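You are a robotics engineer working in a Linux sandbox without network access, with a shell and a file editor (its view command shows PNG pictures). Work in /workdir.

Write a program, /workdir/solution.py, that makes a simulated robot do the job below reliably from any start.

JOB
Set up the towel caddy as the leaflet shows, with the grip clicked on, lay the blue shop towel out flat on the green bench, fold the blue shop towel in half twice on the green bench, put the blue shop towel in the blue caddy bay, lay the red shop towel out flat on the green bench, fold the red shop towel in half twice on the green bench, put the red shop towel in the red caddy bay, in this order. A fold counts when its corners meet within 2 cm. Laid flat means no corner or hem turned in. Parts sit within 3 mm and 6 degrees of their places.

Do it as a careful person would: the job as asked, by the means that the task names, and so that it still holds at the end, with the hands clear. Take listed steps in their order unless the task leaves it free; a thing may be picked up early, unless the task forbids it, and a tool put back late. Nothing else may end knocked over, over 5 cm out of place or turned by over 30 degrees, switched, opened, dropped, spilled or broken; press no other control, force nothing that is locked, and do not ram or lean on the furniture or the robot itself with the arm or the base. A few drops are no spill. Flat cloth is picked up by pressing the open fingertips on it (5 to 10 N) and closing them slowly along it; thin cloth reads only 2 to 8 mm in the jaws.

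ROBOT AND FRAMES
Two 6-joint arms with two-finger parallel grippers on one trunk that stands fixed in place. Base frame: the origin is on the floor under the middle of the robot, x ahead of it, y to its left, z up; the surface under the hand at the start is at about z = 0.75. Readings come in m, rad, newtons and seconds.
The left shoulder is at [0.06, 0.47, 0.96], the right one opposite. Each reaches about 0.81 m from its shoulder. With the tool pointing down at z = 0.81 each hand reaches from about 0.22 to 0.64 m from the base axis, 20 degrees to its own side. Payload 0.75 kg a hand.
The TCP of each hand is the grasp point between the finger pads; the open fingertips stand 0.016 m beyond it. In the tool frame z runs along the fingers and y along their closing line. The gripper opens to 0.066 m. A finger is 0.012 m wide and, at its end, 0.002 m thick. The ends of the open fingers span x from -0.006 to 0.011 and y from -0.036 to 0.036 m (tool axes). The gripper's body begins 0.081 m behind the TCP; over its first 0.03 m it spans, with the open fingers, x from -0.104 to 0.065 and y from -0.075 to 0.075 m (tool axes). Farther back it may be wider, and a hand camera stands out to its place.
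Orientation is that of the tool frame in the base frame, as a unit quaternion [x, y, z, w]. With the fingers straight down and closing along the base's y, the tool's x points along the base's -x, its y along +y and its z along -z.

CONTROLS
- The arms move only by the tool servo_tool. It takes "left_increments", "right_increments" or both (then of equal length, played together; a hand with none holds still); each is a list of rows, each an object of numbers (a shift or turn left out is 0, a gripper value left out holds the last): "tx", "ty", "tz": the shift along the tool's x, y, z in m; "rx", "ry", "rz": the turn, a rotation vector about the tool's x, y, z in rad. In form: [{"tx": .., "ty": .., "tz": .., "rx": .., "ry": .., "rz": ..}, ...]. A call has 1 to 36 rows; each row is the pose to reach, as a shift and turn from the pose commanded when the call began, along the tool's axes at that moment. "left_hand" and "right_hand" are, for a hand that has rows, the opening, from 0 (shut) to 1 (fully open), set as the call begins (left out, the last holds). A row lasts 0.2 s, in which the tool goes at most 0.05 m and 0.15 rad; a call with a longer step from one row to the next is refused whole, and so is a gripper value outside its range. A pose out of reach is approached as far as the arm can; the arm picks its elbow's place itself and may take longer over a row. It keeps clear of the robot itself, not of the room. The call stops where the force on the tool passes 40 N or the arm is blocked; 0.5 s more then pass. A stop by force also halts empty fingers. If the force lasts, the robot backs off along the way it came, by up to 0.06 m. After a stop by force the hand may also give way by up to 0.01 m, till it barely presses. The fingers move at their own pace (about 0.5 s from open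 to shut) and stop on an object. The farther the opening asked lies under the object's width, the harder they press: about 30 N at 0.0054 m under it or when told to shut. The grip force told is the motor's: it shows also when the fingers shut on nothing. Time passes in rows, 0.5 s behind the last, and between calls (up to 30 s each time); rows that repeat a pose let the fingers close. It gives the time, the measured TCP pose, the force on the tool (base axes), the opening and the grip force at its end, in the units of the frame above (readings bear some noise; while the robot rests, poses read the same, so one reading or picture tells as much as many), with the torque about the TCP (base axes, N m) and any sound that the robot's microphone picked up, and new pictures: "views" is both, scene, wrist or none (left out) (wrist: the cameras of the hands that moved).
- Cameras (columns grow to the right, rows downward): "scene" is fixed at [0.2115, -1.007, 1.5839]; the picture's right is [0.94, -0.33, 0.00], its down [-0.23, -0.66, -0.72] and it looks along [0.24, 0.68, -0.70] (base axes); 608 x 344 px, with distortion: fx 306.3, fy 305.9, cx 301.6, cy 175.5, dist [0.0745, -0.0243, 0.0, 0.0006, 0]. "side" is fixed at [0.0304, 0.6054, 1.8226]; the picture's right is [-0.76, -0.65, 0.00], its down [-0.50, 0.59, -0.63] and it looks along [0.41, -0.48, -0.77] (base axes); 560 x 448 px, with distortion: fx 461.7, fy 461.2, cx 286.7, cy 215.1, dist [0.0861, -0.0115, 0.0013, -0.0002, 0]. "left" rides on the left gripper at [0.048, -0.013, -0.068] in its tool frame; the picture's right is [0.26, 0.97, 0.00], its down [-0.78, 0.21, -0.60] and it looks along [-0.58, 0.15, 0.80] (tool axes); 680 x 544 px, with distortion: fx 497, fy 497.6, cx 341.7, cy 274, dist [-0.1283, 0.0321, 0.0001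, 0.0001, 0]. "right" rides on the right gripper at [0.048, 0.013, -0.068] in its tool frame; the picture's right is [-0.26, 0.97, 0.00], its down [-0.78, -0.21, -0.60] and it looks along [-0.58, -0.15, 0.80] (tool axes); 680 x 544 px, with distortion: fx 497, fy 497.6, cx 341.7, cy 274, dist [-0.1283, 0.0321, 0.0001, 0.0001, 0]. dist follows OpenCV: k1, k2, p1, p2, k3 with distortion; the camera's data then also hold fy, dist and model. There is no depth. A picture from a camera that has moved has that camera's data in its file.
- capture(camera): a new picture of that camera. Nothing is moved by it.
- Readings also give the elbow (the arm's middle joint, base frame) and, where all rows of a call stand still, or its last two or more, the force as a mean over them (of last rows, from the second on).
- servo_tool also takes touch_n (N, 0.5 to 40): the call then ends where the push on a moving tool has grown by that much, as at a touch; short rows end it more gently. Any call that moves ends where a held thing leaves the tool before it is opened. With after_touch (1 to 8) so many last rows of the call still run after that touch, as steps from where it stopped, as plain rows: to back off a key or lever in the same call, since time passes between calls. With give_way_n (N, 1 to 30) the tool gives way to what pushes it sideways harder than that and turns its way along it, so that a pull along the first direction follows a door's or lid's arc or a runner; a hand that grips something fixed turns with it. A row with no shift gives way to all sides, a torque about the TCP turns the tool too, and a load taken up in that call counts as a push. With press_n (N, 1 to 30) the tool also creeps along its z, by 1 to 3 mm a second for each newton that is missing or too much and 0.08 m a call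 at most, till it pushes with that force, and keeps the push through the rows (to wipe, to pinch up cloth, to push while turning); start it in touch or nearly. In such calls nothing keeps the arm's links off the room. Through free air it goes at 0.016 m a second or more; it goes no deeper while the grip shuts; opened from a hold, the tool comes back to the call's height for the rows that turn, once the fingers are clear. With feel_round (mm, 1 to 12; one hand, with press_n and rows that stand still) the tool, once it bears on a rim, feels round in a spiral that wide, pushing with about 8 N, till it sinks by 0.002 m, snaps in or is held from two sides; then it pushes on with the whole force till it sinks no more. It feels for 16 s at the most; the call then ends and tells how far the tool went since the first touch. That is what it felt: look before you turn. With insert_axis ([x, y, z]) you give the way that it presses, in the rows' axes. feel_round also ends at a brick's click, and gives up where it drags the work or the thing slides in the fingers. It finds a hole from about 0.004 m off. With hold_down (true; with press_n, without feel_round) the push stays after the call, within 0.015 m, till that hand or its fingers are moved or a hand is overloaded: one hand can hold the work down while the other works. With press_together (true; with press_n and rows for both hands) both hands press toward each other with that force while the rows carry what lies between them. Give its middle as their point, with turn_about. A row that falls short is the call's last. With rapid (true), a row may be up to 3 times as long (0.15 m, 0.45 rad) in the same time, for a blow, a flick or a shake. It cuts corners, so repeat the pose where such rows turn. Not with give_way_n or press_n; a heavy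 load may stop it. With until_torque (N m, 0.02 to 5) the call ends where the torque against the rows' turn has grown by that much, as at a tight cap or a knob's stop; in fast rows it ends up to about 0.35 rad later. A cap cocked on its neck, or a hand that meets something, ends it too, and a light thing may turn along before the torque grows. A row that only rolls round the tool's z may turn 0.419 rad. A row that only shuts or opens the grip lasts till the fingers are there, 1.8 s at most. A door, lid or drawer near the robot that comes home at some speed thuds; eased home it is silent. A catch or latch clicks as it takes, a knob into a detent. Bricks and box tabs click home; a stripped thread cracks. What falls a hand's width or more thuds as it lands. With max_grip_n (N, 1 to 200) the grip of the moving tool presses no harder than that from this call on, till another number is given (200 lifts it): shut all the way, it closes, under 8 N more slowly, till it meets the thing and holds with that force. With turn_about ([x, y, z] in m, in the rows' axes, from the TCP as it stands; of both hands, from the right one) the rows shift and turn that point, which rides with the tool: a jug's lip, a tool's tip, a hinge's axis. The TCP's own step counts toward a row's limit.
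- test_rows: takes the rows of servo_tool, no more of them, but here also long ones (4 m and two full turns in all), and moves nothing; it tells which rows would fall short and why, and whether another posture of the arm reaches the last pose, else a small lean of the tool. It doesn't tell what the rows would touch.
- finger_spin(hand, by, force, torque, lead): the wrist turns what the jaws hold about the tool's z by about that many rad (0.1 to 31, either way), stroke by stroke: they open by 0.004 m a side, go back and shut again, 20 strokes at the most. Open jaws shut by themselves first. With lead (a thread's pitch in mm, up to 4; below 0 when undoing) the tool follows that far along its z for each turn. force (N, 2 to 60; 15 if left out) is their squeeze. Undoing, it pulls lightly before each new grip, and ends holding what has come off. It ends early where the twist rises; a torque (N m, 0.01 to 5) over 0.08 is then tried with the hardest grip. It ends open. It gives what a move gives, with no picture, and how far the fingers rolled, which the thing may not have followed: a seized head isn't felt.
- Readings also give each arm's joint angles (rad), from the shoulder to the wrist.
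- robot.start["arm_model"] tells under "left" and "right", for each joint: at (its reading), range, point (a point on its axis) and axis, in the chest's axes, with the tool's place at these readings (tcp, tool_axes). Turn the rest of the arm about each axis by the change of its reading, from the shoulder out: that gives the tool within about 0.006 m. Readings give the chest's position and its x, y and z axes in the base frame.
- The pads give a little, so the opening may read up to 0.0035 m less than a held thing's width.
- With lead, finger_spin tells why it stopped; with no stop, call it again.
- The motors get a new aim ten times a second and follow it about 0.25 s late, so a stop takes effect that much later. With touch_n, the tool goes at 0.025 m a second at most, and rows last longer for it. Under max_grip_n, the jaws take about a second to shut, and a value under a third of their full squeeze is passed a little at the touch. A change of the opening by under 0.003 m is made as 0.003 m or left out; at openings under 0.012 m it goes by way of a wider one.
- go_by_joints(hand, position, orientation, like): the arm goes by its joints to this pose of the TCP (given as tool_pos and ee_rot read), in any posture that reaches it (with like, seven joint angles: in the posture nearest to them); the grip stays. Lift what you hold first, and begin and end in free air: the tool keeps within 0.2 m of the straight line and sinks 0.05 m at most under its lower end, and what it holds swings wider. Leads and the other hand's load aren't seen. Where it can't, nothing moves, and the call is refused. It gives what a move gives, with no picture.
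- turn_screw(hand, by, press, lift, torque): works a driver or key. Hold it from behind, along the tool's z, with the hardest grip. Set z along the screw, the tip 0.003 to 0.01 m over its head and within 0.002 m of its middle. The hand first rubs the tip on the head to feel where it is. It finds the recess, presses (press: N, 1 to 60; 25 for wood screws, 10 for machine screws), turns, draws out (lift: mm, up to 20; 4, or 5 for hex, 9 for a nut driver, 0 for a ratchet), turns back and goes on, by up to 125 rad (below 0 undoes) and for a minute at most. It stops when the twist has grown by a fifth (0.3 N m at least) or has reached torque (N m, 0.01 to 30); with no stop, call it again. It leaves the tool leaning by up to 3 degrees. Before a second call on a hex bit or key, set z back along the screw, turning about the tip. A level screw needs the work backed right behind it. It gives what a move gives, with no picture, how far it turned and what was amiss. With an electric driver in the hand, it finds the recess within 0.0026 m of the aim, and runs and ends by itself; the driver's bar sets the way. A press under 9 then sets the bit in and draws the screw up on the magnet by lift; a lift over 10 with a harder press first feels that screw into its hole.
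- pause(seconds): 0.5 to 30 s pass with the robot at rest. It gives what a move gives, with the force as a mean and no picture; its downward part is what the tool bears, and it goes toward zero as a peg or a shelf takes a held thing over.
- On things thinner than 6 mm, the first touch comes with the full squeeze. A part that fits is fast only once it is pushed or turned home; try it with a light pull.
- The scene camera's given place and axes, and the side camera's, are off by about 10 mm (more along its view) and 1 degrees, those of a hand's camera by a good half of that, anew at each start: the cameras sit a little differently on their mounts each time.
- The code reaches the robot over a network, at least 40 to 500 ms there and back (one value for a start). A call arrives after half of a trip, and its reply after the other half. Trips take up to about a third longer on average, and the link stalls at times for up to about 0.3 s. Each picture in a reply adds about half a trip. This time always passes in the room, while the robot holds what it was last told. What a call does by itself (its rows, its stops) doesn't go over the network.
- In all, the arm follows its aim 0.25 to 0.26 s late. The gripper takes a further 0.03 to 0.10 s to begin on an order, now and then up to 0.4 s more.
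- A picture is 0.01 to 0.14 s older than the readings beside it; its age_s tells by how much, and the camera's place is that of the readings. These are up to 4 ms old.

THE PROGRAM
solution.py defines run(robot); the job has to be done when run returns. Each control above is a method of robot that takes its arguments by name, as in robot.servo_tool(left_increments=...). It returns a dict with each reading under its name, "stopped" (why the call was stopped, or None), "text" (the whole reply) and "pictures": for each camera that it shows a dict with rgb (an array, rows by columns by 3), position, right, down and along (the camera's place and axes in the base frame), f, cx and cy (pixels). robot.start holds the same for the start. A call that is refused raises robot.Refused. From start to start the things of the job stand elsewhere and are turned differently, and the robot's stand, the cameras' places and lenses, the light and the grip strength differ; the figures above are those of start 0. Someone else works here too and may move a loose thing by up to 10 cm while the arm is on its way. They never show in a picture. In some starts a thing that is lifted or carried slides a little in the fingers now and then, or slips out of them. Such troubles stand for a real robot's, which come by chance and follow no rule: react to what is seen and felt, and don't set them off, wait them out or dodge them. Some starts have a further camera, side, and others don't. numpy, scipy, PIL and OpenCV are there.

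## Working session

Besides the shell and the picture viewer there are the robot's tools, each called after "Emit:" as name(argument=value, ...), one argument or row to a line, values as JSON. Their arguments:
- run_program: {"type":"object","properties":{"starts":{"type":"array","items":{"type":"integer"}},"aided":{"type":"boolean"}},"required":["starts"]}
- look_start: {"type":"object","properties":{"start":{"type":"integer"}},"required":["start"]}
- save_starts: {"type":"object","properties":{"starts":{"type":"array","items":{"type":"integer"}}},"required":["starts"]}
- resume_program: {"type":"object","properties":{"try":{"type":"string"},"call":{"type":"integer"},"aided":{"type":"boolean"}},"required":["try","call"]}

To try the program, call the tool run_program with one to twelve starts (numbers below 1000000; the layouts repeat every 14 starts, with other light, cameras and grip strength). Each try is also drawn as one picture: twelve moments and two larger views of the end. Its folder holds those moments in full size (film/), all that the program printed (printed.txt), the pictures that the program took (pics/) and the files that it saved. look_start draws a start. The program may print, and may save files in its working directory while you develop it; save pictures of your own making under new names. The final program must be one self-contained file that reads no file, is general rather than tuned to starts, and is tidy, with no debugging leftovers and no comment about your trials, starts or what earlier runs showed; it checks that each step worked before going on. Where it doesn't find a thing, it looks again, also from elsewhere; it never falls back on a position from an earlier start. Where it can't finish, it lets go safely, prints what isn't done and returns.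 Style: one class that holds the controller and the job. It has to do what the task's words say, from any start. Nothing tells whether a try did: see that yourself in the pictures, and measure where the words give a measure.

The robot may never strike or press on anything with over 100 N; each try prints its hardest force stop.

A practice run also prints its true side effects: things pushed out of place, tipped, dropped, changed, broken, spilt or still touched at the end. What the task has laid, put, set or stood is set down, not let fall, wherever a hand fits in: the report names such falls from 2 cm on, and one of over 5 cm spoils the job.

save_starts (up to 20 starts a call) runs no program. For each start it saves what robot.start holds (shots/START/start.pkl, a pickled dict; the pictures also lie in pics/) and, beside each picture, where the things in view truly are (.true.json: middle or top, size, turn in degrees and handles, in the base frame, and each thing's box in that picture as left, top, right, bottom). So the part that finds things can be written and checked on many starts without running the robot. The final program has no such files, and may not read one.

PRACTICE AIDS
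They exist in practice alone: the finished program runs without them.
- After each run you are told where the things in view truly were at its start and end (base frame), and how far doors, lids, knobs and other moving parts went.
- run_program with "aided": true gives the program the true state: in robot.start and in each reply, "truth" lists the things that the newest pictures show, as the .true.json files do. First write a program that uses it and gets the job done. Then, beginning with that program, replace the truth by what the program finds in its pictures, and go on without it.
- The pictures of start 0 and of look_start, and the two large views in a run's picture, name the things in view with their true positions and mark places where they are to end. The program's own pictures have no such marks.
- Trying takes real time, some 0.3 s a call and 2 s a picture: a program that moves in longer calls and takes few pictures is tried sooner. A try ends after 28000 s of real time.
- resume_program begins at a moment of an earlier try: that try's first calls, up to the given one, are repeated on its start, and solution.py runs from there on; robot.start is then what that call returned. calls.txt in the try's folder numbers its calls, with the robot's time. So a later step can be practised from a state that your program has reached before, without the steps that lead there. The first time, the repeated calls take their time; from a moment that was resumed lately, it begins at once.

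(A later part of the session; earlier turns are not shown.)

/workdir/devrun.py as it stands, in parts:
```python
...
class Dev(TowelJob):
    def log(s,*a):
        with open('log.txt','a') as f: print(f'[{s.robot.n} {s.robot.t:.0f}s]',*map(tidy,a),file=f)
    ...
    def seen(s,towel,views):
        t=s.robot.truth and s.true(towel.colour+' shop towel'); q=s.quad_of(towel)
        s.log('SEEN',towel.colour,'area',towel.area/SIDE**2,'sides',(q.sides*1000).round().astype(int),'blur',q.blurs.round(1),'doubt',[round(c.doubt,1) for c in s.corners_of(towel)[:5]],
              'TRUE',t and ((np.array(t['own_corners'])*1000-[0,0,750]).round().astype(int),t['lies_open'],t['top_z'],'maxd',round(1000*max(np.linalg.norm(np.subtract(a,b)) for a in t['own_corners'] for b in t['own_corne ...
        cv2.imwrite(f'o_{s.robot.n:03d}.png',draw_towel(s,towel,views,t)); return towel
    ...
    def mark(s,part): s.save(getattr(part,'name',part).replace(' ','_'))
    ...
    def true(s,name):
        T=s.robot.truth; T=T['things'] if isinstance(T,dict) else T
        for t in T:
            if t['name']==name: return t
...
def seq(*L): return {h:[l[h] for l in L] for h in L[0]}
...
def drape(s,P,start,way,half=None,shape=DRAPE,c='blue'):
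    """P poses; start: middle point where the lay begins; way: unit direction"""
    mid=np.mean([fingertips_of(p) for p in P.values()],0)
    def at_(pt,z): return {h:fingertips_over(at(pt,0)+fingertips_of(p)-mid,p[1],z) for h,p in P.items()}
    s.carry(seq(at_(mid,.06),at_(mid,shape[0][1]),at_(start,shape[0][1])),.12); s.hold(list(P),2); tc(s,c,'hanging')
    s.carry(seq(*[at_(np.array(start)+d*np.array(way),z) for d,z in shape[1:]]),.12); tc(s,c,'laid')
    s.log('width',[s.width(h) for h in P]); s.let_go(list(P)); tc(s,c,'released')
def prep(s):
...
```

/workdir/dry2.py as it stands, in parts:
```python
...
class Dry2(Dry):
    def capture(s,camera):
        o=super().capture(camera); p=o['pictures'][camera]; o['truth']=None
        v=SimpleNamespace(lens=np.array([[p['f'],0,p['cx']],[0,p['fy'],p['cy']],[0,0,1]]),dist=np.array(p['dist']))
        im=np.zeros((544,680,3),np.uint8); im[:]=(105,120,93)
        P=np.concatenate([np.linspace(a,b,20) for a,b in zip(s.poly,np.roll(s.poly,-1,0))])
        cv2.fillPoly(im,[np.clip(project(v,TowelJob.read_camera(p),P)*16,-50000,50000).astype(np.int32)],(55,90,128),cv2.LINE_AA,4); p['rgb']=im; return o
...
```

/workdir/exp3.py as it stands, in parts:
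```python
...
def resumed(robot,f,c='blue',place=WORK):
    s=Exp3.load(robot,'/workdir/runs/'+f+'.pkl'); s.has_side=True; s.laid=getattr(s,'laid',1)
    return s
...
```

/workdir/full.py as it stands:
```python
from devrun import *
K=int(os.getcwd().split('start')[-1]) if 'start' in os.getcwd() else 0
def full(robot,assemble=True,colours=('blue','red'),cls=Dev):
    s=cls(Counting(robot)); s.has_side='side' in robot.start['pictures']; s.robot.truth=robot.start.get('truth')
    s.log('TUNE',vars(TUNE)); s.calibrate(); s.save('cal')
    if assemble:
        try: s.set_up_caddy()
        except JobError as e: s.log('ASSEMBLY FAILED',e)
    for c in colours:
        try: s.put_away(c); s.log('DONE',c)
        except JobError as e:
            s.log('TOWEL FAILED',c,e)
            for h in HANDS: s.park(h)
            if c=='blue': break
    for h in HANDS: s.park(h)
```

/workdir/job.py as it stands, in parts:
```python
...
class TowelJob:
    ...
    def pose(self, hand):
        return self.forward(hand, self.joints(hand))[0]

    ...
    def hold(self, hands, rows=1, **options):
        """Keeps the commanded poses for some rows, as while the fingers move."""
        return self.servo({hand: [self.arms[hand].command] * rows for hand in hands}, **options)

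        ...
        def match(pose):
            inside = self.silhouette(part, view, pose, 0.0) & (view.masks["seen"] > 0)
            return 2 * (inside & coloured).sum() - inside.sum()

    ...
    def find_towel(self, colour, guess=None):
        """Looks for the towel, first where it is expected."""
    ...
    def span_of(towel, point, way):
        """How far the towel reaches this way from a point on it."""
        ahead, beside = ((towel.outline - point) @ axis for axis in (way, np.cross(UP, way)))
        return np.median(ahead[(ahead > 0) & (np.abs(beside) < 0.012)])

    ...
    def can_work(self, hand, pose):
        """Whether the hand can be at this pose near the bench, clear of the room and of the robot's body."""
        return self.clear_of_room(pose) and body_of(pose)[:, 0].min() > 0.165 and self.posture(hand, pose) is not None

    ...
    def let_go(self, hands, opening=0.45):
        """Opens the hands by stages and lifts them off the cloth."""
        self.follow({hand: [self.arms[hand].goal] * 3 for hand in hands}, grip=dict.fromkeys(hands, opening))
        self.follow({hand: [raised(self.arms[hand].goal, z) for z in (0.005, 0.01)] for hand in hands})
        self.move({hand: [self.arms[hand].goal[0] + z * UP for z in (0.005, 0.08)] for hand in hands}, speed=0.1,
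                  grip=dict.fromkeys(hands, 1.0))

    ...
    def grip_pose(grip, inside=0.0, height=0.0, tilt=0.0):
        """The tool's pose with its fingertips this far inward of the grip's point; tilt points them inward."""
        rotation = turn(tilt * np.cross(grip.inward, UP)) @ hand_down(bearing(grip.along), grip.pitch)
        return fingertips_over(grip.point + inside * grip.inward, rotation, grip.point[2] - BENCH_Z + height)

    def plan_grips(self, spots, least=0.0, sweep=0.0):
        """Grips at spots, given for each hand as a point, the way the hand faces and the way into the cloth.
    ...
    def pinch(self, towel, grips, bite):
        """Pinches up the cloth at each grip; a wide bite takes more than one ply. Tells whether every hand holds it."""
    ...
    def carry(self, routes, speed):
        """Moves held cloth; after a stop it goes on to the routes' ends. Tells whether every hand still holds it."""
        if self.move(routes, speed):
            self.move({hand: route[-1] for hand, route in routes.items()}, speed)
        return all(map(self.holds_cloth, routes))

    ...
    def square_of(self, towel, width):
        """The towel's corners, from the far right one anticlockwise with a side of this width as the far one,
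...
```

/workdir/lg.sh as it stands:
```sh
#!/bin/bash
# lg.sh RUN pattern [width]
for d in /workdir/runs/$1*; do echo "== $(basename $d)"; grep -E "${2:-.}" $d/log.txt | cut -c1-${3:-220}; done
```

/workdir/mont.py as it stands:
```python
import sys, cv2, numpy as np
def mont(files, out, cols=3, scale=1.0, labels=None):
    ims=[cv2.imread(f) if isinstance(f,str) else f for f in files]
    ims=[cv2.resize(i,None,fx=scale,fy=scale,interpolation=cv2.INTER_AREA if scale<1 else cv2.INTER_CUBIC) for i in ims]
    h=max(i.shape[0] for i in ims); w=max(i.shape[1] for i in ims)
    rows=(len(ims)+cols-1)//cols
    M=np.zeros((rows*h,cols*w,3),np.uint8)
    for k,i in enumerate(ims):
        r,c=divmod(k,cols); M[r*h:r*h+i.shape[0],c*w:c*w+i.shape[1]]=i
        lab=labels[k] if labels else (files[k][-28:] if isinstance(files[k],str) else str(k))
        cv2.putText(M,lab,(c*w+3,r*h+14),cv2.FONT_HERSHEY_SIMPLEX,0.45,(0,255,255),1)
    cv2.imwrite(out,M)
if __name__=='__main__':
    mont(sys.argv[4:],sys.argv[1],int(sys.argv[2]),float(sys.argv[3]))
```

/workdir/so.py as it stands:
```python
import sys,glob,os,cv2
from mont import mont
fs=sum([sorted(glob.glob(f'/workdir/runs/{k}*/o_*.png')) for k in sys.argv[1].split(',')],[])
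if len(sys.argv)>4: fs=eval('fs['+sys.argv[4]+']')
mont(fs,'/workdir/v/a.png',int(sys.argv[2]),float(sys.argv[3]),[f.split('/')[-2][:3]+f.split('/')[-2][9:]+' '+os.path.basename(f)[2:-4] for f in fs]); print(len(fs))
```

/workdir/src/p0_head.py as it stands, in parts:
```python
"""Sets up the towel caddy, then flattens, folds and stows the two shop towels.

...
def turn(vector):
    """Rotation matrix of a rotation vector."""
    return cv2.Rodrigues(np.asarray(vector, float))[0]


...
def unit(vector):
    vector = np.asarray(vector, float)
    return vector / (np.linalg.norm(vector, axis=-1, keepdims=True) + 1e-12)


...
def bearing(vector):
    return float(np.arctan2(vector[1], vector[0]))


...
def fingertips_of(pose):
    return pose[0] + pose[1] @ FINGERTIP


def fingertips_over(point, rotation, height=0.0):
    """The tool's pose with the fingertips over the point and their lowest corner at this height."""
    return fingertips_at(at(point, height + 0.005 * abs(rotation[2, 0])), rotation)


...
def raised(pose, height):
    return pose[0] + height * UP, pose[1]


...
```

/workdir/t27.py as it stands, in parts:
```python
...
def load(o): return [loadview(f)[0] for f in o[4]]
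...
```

View /workdir/v/a.png

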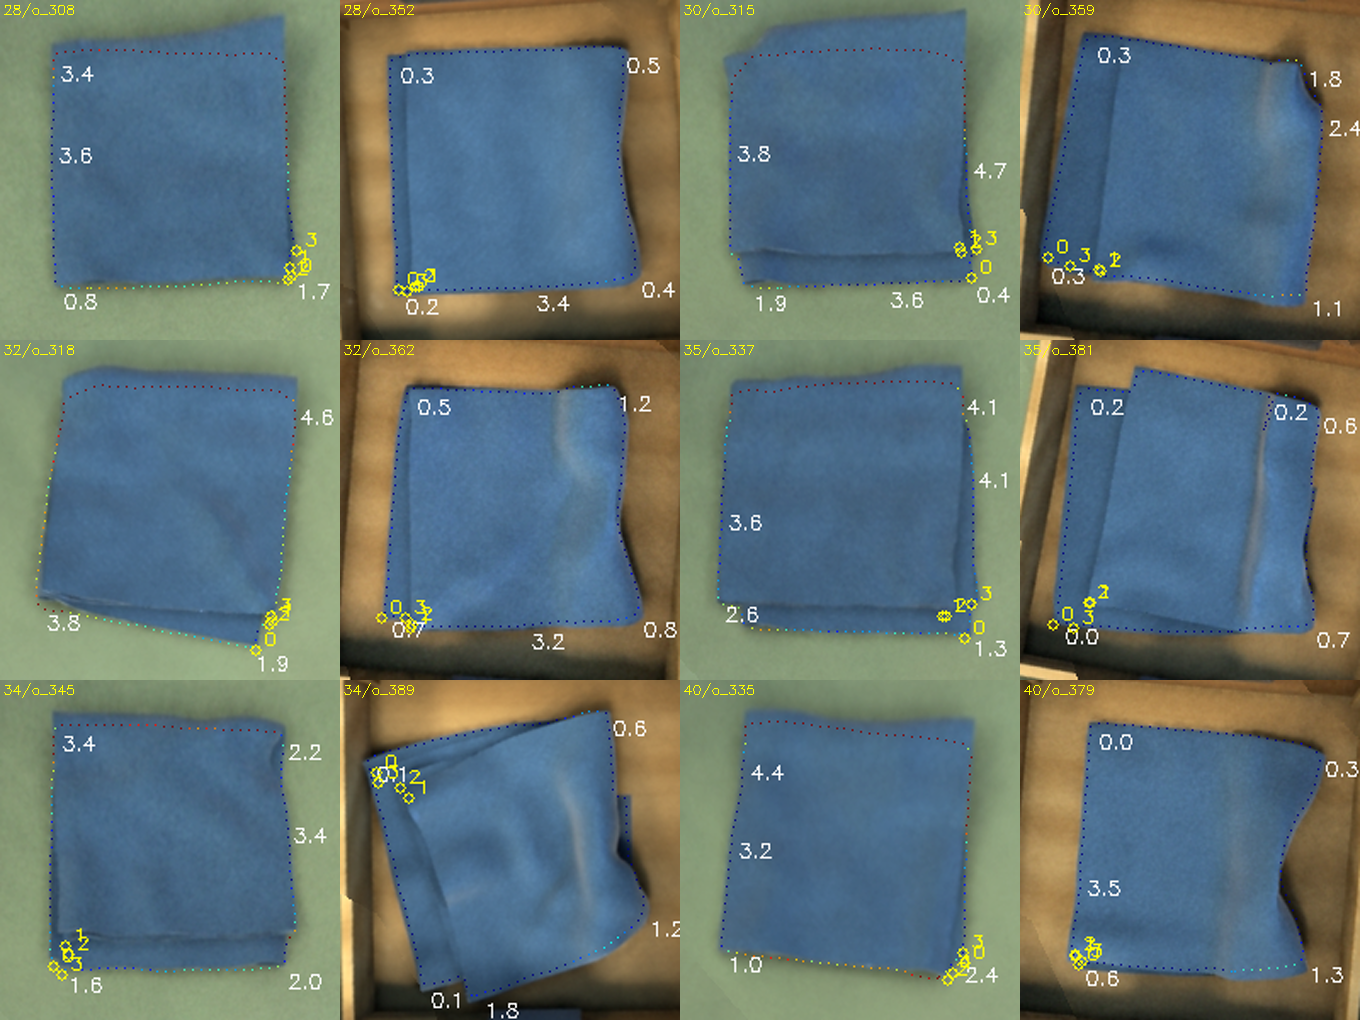

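```bash
cd /workdir && cat > an4.py <<'E'
# fold 2: corners (outer lead, inner lead, inner trail, outer trail): move during the pinch
import sys,glob,re,numpy as np
g=lambda x:np.array(eval('[['+x.split('TRUE')[1].split('[[')[-1].lstrip('[').split(']]')[0]+']]'))
for d in sorted(glob.glob(f'runs/{sys.argv[1]}*')):
    L=open(d+'/log.txt').read().split('\n'); w=eval(L[0].split('TUNE')[1])['way']
    for i,l in enumerate(L):
        if 'TRUE pinched' in l and [x for x in L[:i] if 'STATE' in x][-1].endswith('1'):
            pre=g([x for x in L[:i] if 'SEEN' in x][-1]); P=g(l); H=g(L[i+1] if 'hanging' in L[i+1] else L[i+2])
            o=np.argsort(-w*H[:,0]); f=lambda a:str(np.round(a).astype(int).tolist()).replace(' ','')
            sp=[x.split('spans')[1] for x in L[:i] if 'spans' in x][-2:]; pin=[x for x in L[:i] if 's] pinched' in x][-1].split('pinched')[1]
            print(d[14:],'pre x',f(pre[o,0]),'y',f(pre[o,1]),'z',f(pre[o,2]),'dx',f((P-pre)[o,0]),'dy',f((P-pre)[o,1]),'hang z',f(H[o,2]),'y',f(H[o,1]));print('     ',sp,pin[:110])
E
python3 an4.py 053
```

```text
28 pre x [542,544,271,267] y [-70,-74,-91,-90] z [3,1,1,6] dx [-27,-21,31,31] dy [1,4,1,1] hang z [27,21,34,36] y [-78,-80,-77,-82]
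      [' 137.5 140.2 29.8 [397.4, 33.4, 750.0]', ' 138.9 137.8 32.8 [403.7, -62.8, 750.0]']  [[[1.7, -2.0, 1.7], 0.0036, 0.55], [[2.4, 2.6, 2.8], 0.0047, 0.55]]
30 pre x [542,545,270,268] y [-74,-76,-92,-91] z [3,1,1,6] dx [-24,-20,32,34] dy [2,6,2,1] hang z [24,15,44,48] y [-83,-85,-73,-86]
      [' 137.9 139.9 31.2 [385.1, 31.7, 750.0]', ' 138.3 137.6 31.3 [390.6, -63.9, 750.0]']  [[[2.2, -1.4, 2.3], 0.0048, 0.55], [[2.7, 2.4, 2.6], 0.0037, 0.55]]
31 pre x [537,530,263,256] y [50,52,53,55] z [6,1,3,1] dx [-18,-12,23,16] dy [-8,-11,-8,-12] hang z [13,12,34,12] y [35,30,43,37]
      [' 137.3 139.7 33.0 [398.1, 37.7, 750.0]', ' 140.1 137.0 30.7 [397.8, -59.1, 750.0]']  [[[1.8, -2.8, 1.9], 0.0092, 0.55], [[1.8, 3.4, 2.6], 0.0035, 0.55]]
32 pre x [537,545,270,264] y [-70,-74,-91,-87] z [3,1,1,9] dx [-24,-22,30,32] dy [1,5,2,0] hang z [23,10,33,39] y [-69,-68,-76,-77]
      [' 137.8 140.2 29.0 [397.8, 30.8, 750.0]', ' 139.2 139.3 34.5 [403.9, -64.4, 750.0]']  [[[0.284, -3.2, 1.8], 0.0032, 0.55], [[2.8, 1.3, 3.9], 0.0046, 0.55]]
33 pre x [269,275,550,541] y [-89,-92,-72,-68] z [1,1,2,10] dx [31,30,-24,-26] dy [2,2,2,-1] hang z [26,27,17,35] y [-77,-78,-74,-73]
      [' 137.0 141.3 30.3 [398.3, 34.7, 750.0]', ' 139.2 139.8 33.2 [405.2, -61.1, 750.0]']  [[[2.2, -1.8, 0.835], 0.0043, 0.45], [[1.7, 2.6, 3.7], 0.0039, 0.65]]
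34 pre x [530,523,256,260] y [69,68,16,14] z [3,1,1,6] dx [-28,-25,26,29] dy [-3,-4,-1,3] hang z [16,15,34,45] y [47,43,43,47]
      [' 139.5 139.3 34.0 [387.9, 24.2, 750.0]', ' 139.2 137.3 29.1 [405.8, -70.5, 750.0]']  [[[1.8, -2.0, 1.9], 0.0042, 0.55], [[3.7, 1.4, 2.5], 0.0035, 0.55]]
35 pre x [537,541,265,262] y [-68,-71,-86,-85] z [3,1,1,3] dx [-24,-22,28,27] dy [-2,-1,2,3] hang z [27,13,33,39] y [-87,-84,-75,-81]
      [' 137.9 140.6 29.3 [397.5, 32.2, 750.0]', ' 139.2 138.5 33.4 [403.1, -63.0, 750.0]']  [[[2.3, -0.853, 1.5], 0.0038, 0.55], [[1.9, 2.4, 2.3], 0.0046, 0.55]]
36 pre x [528,259,516,267] y [87,12,68,17] z [1,5,1,10] dx [-21,42,-20,44] dy [-10,26,-9,22] hang z [27,29,38,44] y [45,48,26,52]
      [' 140.1 137.4 33.1 [397.7, 33.7, 750.0]', ' 139.4 139.0 32.5 [423.9, -60.0, 750.0]']  [[[3.2, -1.5, 1.9], 0.0037, 0.55], [[2.4, 2.6, 1.9], 0.004, 0.55]]
40 pre x [539,540,268,266] y [-72,-75,-99,-97] z [4,1,1,3] dx [-29,-28,30,31] dy [-7,-6,5,5] hang z [30,28,36,39] y [-81,-85,-79,-84]
      [' 136.7 140.6 31.0 [397.0, 30.5, 750.0]', ' 138.3 136.7 31.3 [405.2, -64.7, 750.0]']  [[[2.5, -1.2, 2.3], 0.0035, 0.55], [[3.2, 2.0, 3.4], 0.0038, 0.6]]
40 pre x [545,536,271,265] y [-73,-71,-94,-91] z [2,6,1,5] dx [-17,-20,27,32] dy [5,2,4,1] hang z [17,32,36,38] y [-68,-75,-87,-85]
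      [' 137.2 140.8 29.9 [398.4, 34.3, 750.0]', ' 139.2 139.0 34.2 [405.5, -63.1, 750.0]']  [[[3.0, -4.0, 2.7], 0.0033, 0.55], [[4.3, 3.3, 3.6], 0.0074, 0.55]]
```

```bash
cd /workdir
cat > exp4.py <<'E'
from full import *
RUN=int(os.path.basename(os.getcwd())[:3]) if os.path.basename(os.getcwd())[:3].isdigit() else 0
def resumed(robot,f):
    s=Exp4.load(robot,'/workdir/runs/'+f+'.pkl'); s.has_side=any('side' in x for x in os.listdir('/workdir/runs/'+f.split('/')[0]+'/pics')); return s
class Exp4(Dev):
    order=None
    def C(s):
        s.robot.capture(camera='side' if s.has_side else 'scene'); return np.array(s.true(s.colour+' shop towel')['own_corners'])*1000-[0,0,750]
    def rep(s,tag,way=1):
        C=s.C()
        if s.order is None: s.order=np.argsort(-way*C[:,0])
        C=C[s.order]; f=lambda a:str(np.round(a).astype(int).tolist()).replace(' ',''); tip=np.mean([fingertips_of(s.pose(h)) for h in HANDS],0)*1000
        s.log('REP',tag,'back',round(way*(tip[0]-C[0,0])),'along',f(way*(C[0,0]-C[1:,0])),'y',f(C[1:,1]-C[0,1]),'z',f(C[:,2]),'max',round(max(np.linalg.norm(a-b) for a in C for b in C)))
    def grips2(s,towel,folds=1,inset=.02,least=.35):
        (far_right, far_left, near_left, near_right), angle = s.square_of(towel, SIDE / (folds + 1)); spots=[]
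        for side, far, near in ((-1, far_left, near_left), (1, far_right, near_right)):
            ahead = unit(far - near); inward = side * np.cross(UP, ahead); spot = (far + near) / 2 + 0.03 * inward
            before, behind, beside = (s.span_of(towel, spot, axis) for axis in (ahead, -ahead, -inward))
            spots.append(spot + (before - behind) / 2 * ahead + (inset - beside) * inward)
        left, right = spots; along = unit(right - left); ahead = np.cross(UP, along)
        s.g=s.plan_grips({"left": (left, along, ahead), "right": (right, -along, ahead)}, least)
        s.mid=(left+right)/2; s.sq=turn((-np.pi / 2 - bearing(along)) * UP); return s.g
    def P(s,x,z,most,way=1):
        for lean in np.r_[most:0:-0.05*np.sign(most or 1), 0]:
            poses = {hand: fingertips_over((x, WORK[1], 0) + s.sq @ (grip.point - s.mid), turn([0, way * lean, 0]) @ s.sq @ s.grip_pose(grip)[1], z) for hand, grip in s.g.items()}
            if all(s.can_work(hand, pose) for hand, pose in poses.items()): break
        s.leans.append(round(lean,2)); return poses
    def lay(s,tag,stops,way=1,speed=.12,each=()):
        s.leans=[]; S=[s.P(*x,way) for x in stops]; s.log('LAY',tag,s.leans)
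        s.carry({h:[raised(s.arms[h].goal,BENCH_Z+.145-fingertips_of(s.arms[h].goal)[2]),S[0][h]] for h in HANDS},.12); s.hold(HANDS,2); s.rep(tag+' hang',way)
        cuts=[1,*each,len(S)]
        for a,b in zip(cuts,cuts[1:]):
            s.carry(seq(*S[a:b]),speed); s.rep(f'{tag} {b-1}',way)
E
cat > solution.py <<'E'
import sys; sys.path.insert(0,'/workdir')
from exp4 import *
@guarded
def run(robot):
    s=resumed(robot,'053_start35/blue_313')
    towel=s.find_towel("blue",WORK); s.pinch(towel,s.grips2(towel),.066); s.mark('pinched')
    s.lay('L0',[(.28+.11*a,.11*z,l) for (a,z),l in zip(DRAPES[1],LEANS)],each=(3,4,5,6))
    s.lay('L1',[(.25,.14,.8),(.27,.12,.8),(.32,.10,.8),(.36,.07,.8),(.39,.04,.8),(.41,.022,.8),(.44,.022,.8)],each=(3,4,5,6))
    s.lay('L2',[(.27,.14,0),(.29,.12,0),(.34,.10,0),(.39,.07,0),(.43,.04,0),(.46,.02,0),(.51,.02,0)],each=(4,6))
    s.lay('L3',[(.25,.14,0),(.27,.12,0),(.30,.10,0),(.33,.07,0),(.355,.04,0),(.375,.025,0),(.39,.025,.8),(.43,.025,.8)],each=(6,7))
    s.lay('L4',[(.25,.14,1),(.26,.12,1),(.29,.09,1),(.32,.06,1),(.35,.035,1),(.42,.03,1)],each=(5,))
    s.let_go(HANDS,.25); s.rep('released'); s.find_towel('blue',(.38,-.015))
E
```

```text
(no output)
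```

Emit:
resume_program(
  try="053_start35",
  call=313,
  aided=true,
)

```text
start 35: the program ran to its end; ended at 551 s after 79 calls; force stops 0; side effects: none; picture: runs/054_start35/film.png
truly, at the start (base frame, m): towel caddy middle [0.422, -0.408, 0.772], turned -100.0 degrees; caddy divider middle [0.61, -0.44, 0.792], turned -100.0 degrees; blue name clip middle [0.286, -0.384, 0.776], turned -100.0 degrees; red name clip middle [0.381, -0.4, 0.776], turned -100.0 degrees; divider grip middle [0.472, -0.416, 0.769], turned -100.0 degrees; blue shop towel middle [0.297, 0.231, 0.768], its own corners [[0.32, 0.31, 0.751], [0.263, 0.245, 0.751], [0.245, 0.111, 0.751], [0.38, 0.222, 0.751]], 24% lying open; green bench top [0.52, -0.05, 0.75], turned -90.0 degrees; blue caddy bay top [0.324, -0.391, 0.756], turned -100.0 degrees; red shop towel middle [0.499, 0.257, 0.767], its own corners [[0.396, 0.22, 0.752], [0.456, 0.223, 0.751], [0.594, 0.3, 0.751], [0.478, 0.359, 0.751]], 28% lying open; red caddy bay top [0.515, -0.424, 0.756], turned -100.0 degrees; towel caddy leaflet middle [0.759, -0.38, 0.883], turned -90.0 degrees
truly, at the end (base frame, m): towel caddy middle [0.419, -0.407, 0.772], turned -100.0 degrees; caddy divider middle [0.419, -0.407, 0.792], turned -100.0 degrees; blue name clip middle [0.218, -0.373, 0.785], turned -100.0 degrees; red name clip middle [0.618, -0.443, 0.785], turned -100.0 degrees; divider grip middle [0.419, -0.407, 0.829], turned -100.0 degrees; blue shop towel middle [0.379, -0.011, 0.755], its own corners [[0.311, -0.078, 0.751], [0.309, -0.072, 0.753], [0.308, -0.073, 0.759], [0.324, -0.078, 0.751]], 26% lying open; green bench top [0.52, -0.05, 0.75], turned -90.0 degrees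; blue caddy bay top [0.32, -0.39, 0.756], turned -100.0 degrees; red shop towel middle [0.499, 0.257, 0.767], its own corners [[0.396, 0.22, 0.752], [0.456, 0.223, 0.751], [0.594, 0.3, 0.751], [0.478, 0.359, 0.751]], 28% lying open; red caddy bay top [0.511, -0.423, 0.756], turned -100.0 degrees; mug middle [0.39, -0.77, 0.972], turned -120.0 degrees; mug middle [0.57, -0.75, 0.972], turned -160.0 degrees
```

```bash
cd /workdir && ./lg.sh 054 "REP|LAY|Error|MISS|pinched" 150; python3 so.py 053_start30,053_start31,053_start32,053_start34 7 0.55 '[i for i in [0]][0]:' >/dev/null; python3 - <<'E'
import glob,sys,re
sys.path.insert(0,'/workdir')
from mont import mont
fs=[]
for k in (30,31,32,34,35,36,40):
    L=[int(re.match(r'\[(\d+)',l)[1]) for l in open(f'/workdir/runs/053_start{k}/log.txt') if 'SEEN red' in l][1:7]
    F=[f'/workdir/runs/053_start{k}/o_{n:03d}.png' for n in L]; fs+=F+[F[-1]]*(6-len(F))
mont(fs,'/workdir/v/a.png',6,.62,[f[-12:-4] for f in fs])
E
```

```text
== 054_start35
[329 480s] pinched [[[2.9, -0.596, 1.5], 0.0034, 0.55], [[-0.0855, 4.1, 2.6], 0.0038, 0.55]]
[329 480s] saved pinched call 329 23:08:47
[329 480s] LAY L0 [0.8, 0.8, 0.8, 0.7, 0.5, 0.25, 0.1]
[332 485s] REP L0 hang back -2 along [3,10,27] y [1,5,-6] z [30,24,35,39] max 29
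[334 486s] REP L0 2 back 1 along [29,30,32] y [-5,1,-6] z [1,1,5,10] max 34
[336 488s] REP L0 3 back 47 along [13,12,11] y [1,6,0] z [4,1,3,4] max 13
[338 489s] REP L0 4 back 62 along [14,13,14] y [3,8,4] z [1,1,3,4] max 15
[340 491s] REP L0 5 back 77 along [13,11,13] y [2,7,6] z [1,1,4,8] max 16
[342 492s] REP L0 6 back 86 along [13,12,13] y [2,8,7] z [1,1,4,7] max 16
[342 492s] LAY L1 [0.8, 0.8, 0.8, 0.8, 0.8, 0.7, 0.6]
[345 497s] REP L1 hang back 2 along [2,8,23] y [1,5,-5] z [27,20,30,36] max 27
[347 499s] REP L1 2 back 31 along [17,20,17] y [2,7,0] z [4,1,1,3] max 21
[349 500s] REP L1 3 back 70 along [17,20,17] y [4,10,3] z [2,1,2,3] max 22
[351 502s] REP L1 4 back 88 along [17,20,16] y [3,9,4] z [2,1,2,7] max 22
[353 503s] REP L1 5 back 95 along [16,18,15] y [3,9,5] z [2,1,2,8] max 20
[355 504s] REP L1 6 back 95 along [15,18,15] y [3,10,5] z [2,1,2,8] max 21
[355 504s] LAY L2 [0.0, 0.0, 0.0, 0.0, 0.0, 0.0, 0.0]
[358 509s] REP L2 hang back -7 along [-1,9,25] y [2,9,3] z [37,26,27,29] max 26
[360 511s] REP L2 3 back 51 along [19,26,34] y [3,11,11] z [2,1,1,1] max 36
[362 513s] REP L2 5 back 82 along [18,24,31] y [4,12,13] z [2,1,1,7] max 34
[364 514s] REP L2 6 back 83 along [18,24,31] y [4,11,13] z [2,1,1,7] max 34
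[364 514s] LAY L3 [0.0, 0.0, 0.0, 0.0, 0.0, 0.0, 0.7, 0.65]
[367 520s] REP L3 hang back -9 along [-2,9,26] y [1,9,1] z [40,29,31,32] max 28
[369 522s] REP L3 5 back 77 along [21,25,37] y [3,10,13] z [2,1,1,7] max 40
[371 524s] REP L3 6 back 90 along [18,22,25] y [3,11,11] z [2,1,1,8] max 28
[373 526s] REP L3 7 back 90 along [18,22,24] y [3,11,11] z [2,1,2,8] max 27
[373 526s] LAY L4 [1.0, 1.0, 1.0, 1.0, 0.8, 0.7]
[376 530s] REP L4 hang back 5 along [0,9,22] y [-1,3,-9] z [27,18,33,40] max 32
[378 532s] REP L4 4 back 89 along [13,17,22] y [-1,6,4] z [1,1,2,8] max 23
[380 534s] REP L4 5 back 95 along [14,16,18] y [0,6,4] z [1,1,2,9] max 20
[384 538s] REP released back 97 along [13,15,16] y [0,6,5] z [1,1,3,9] max 19
```

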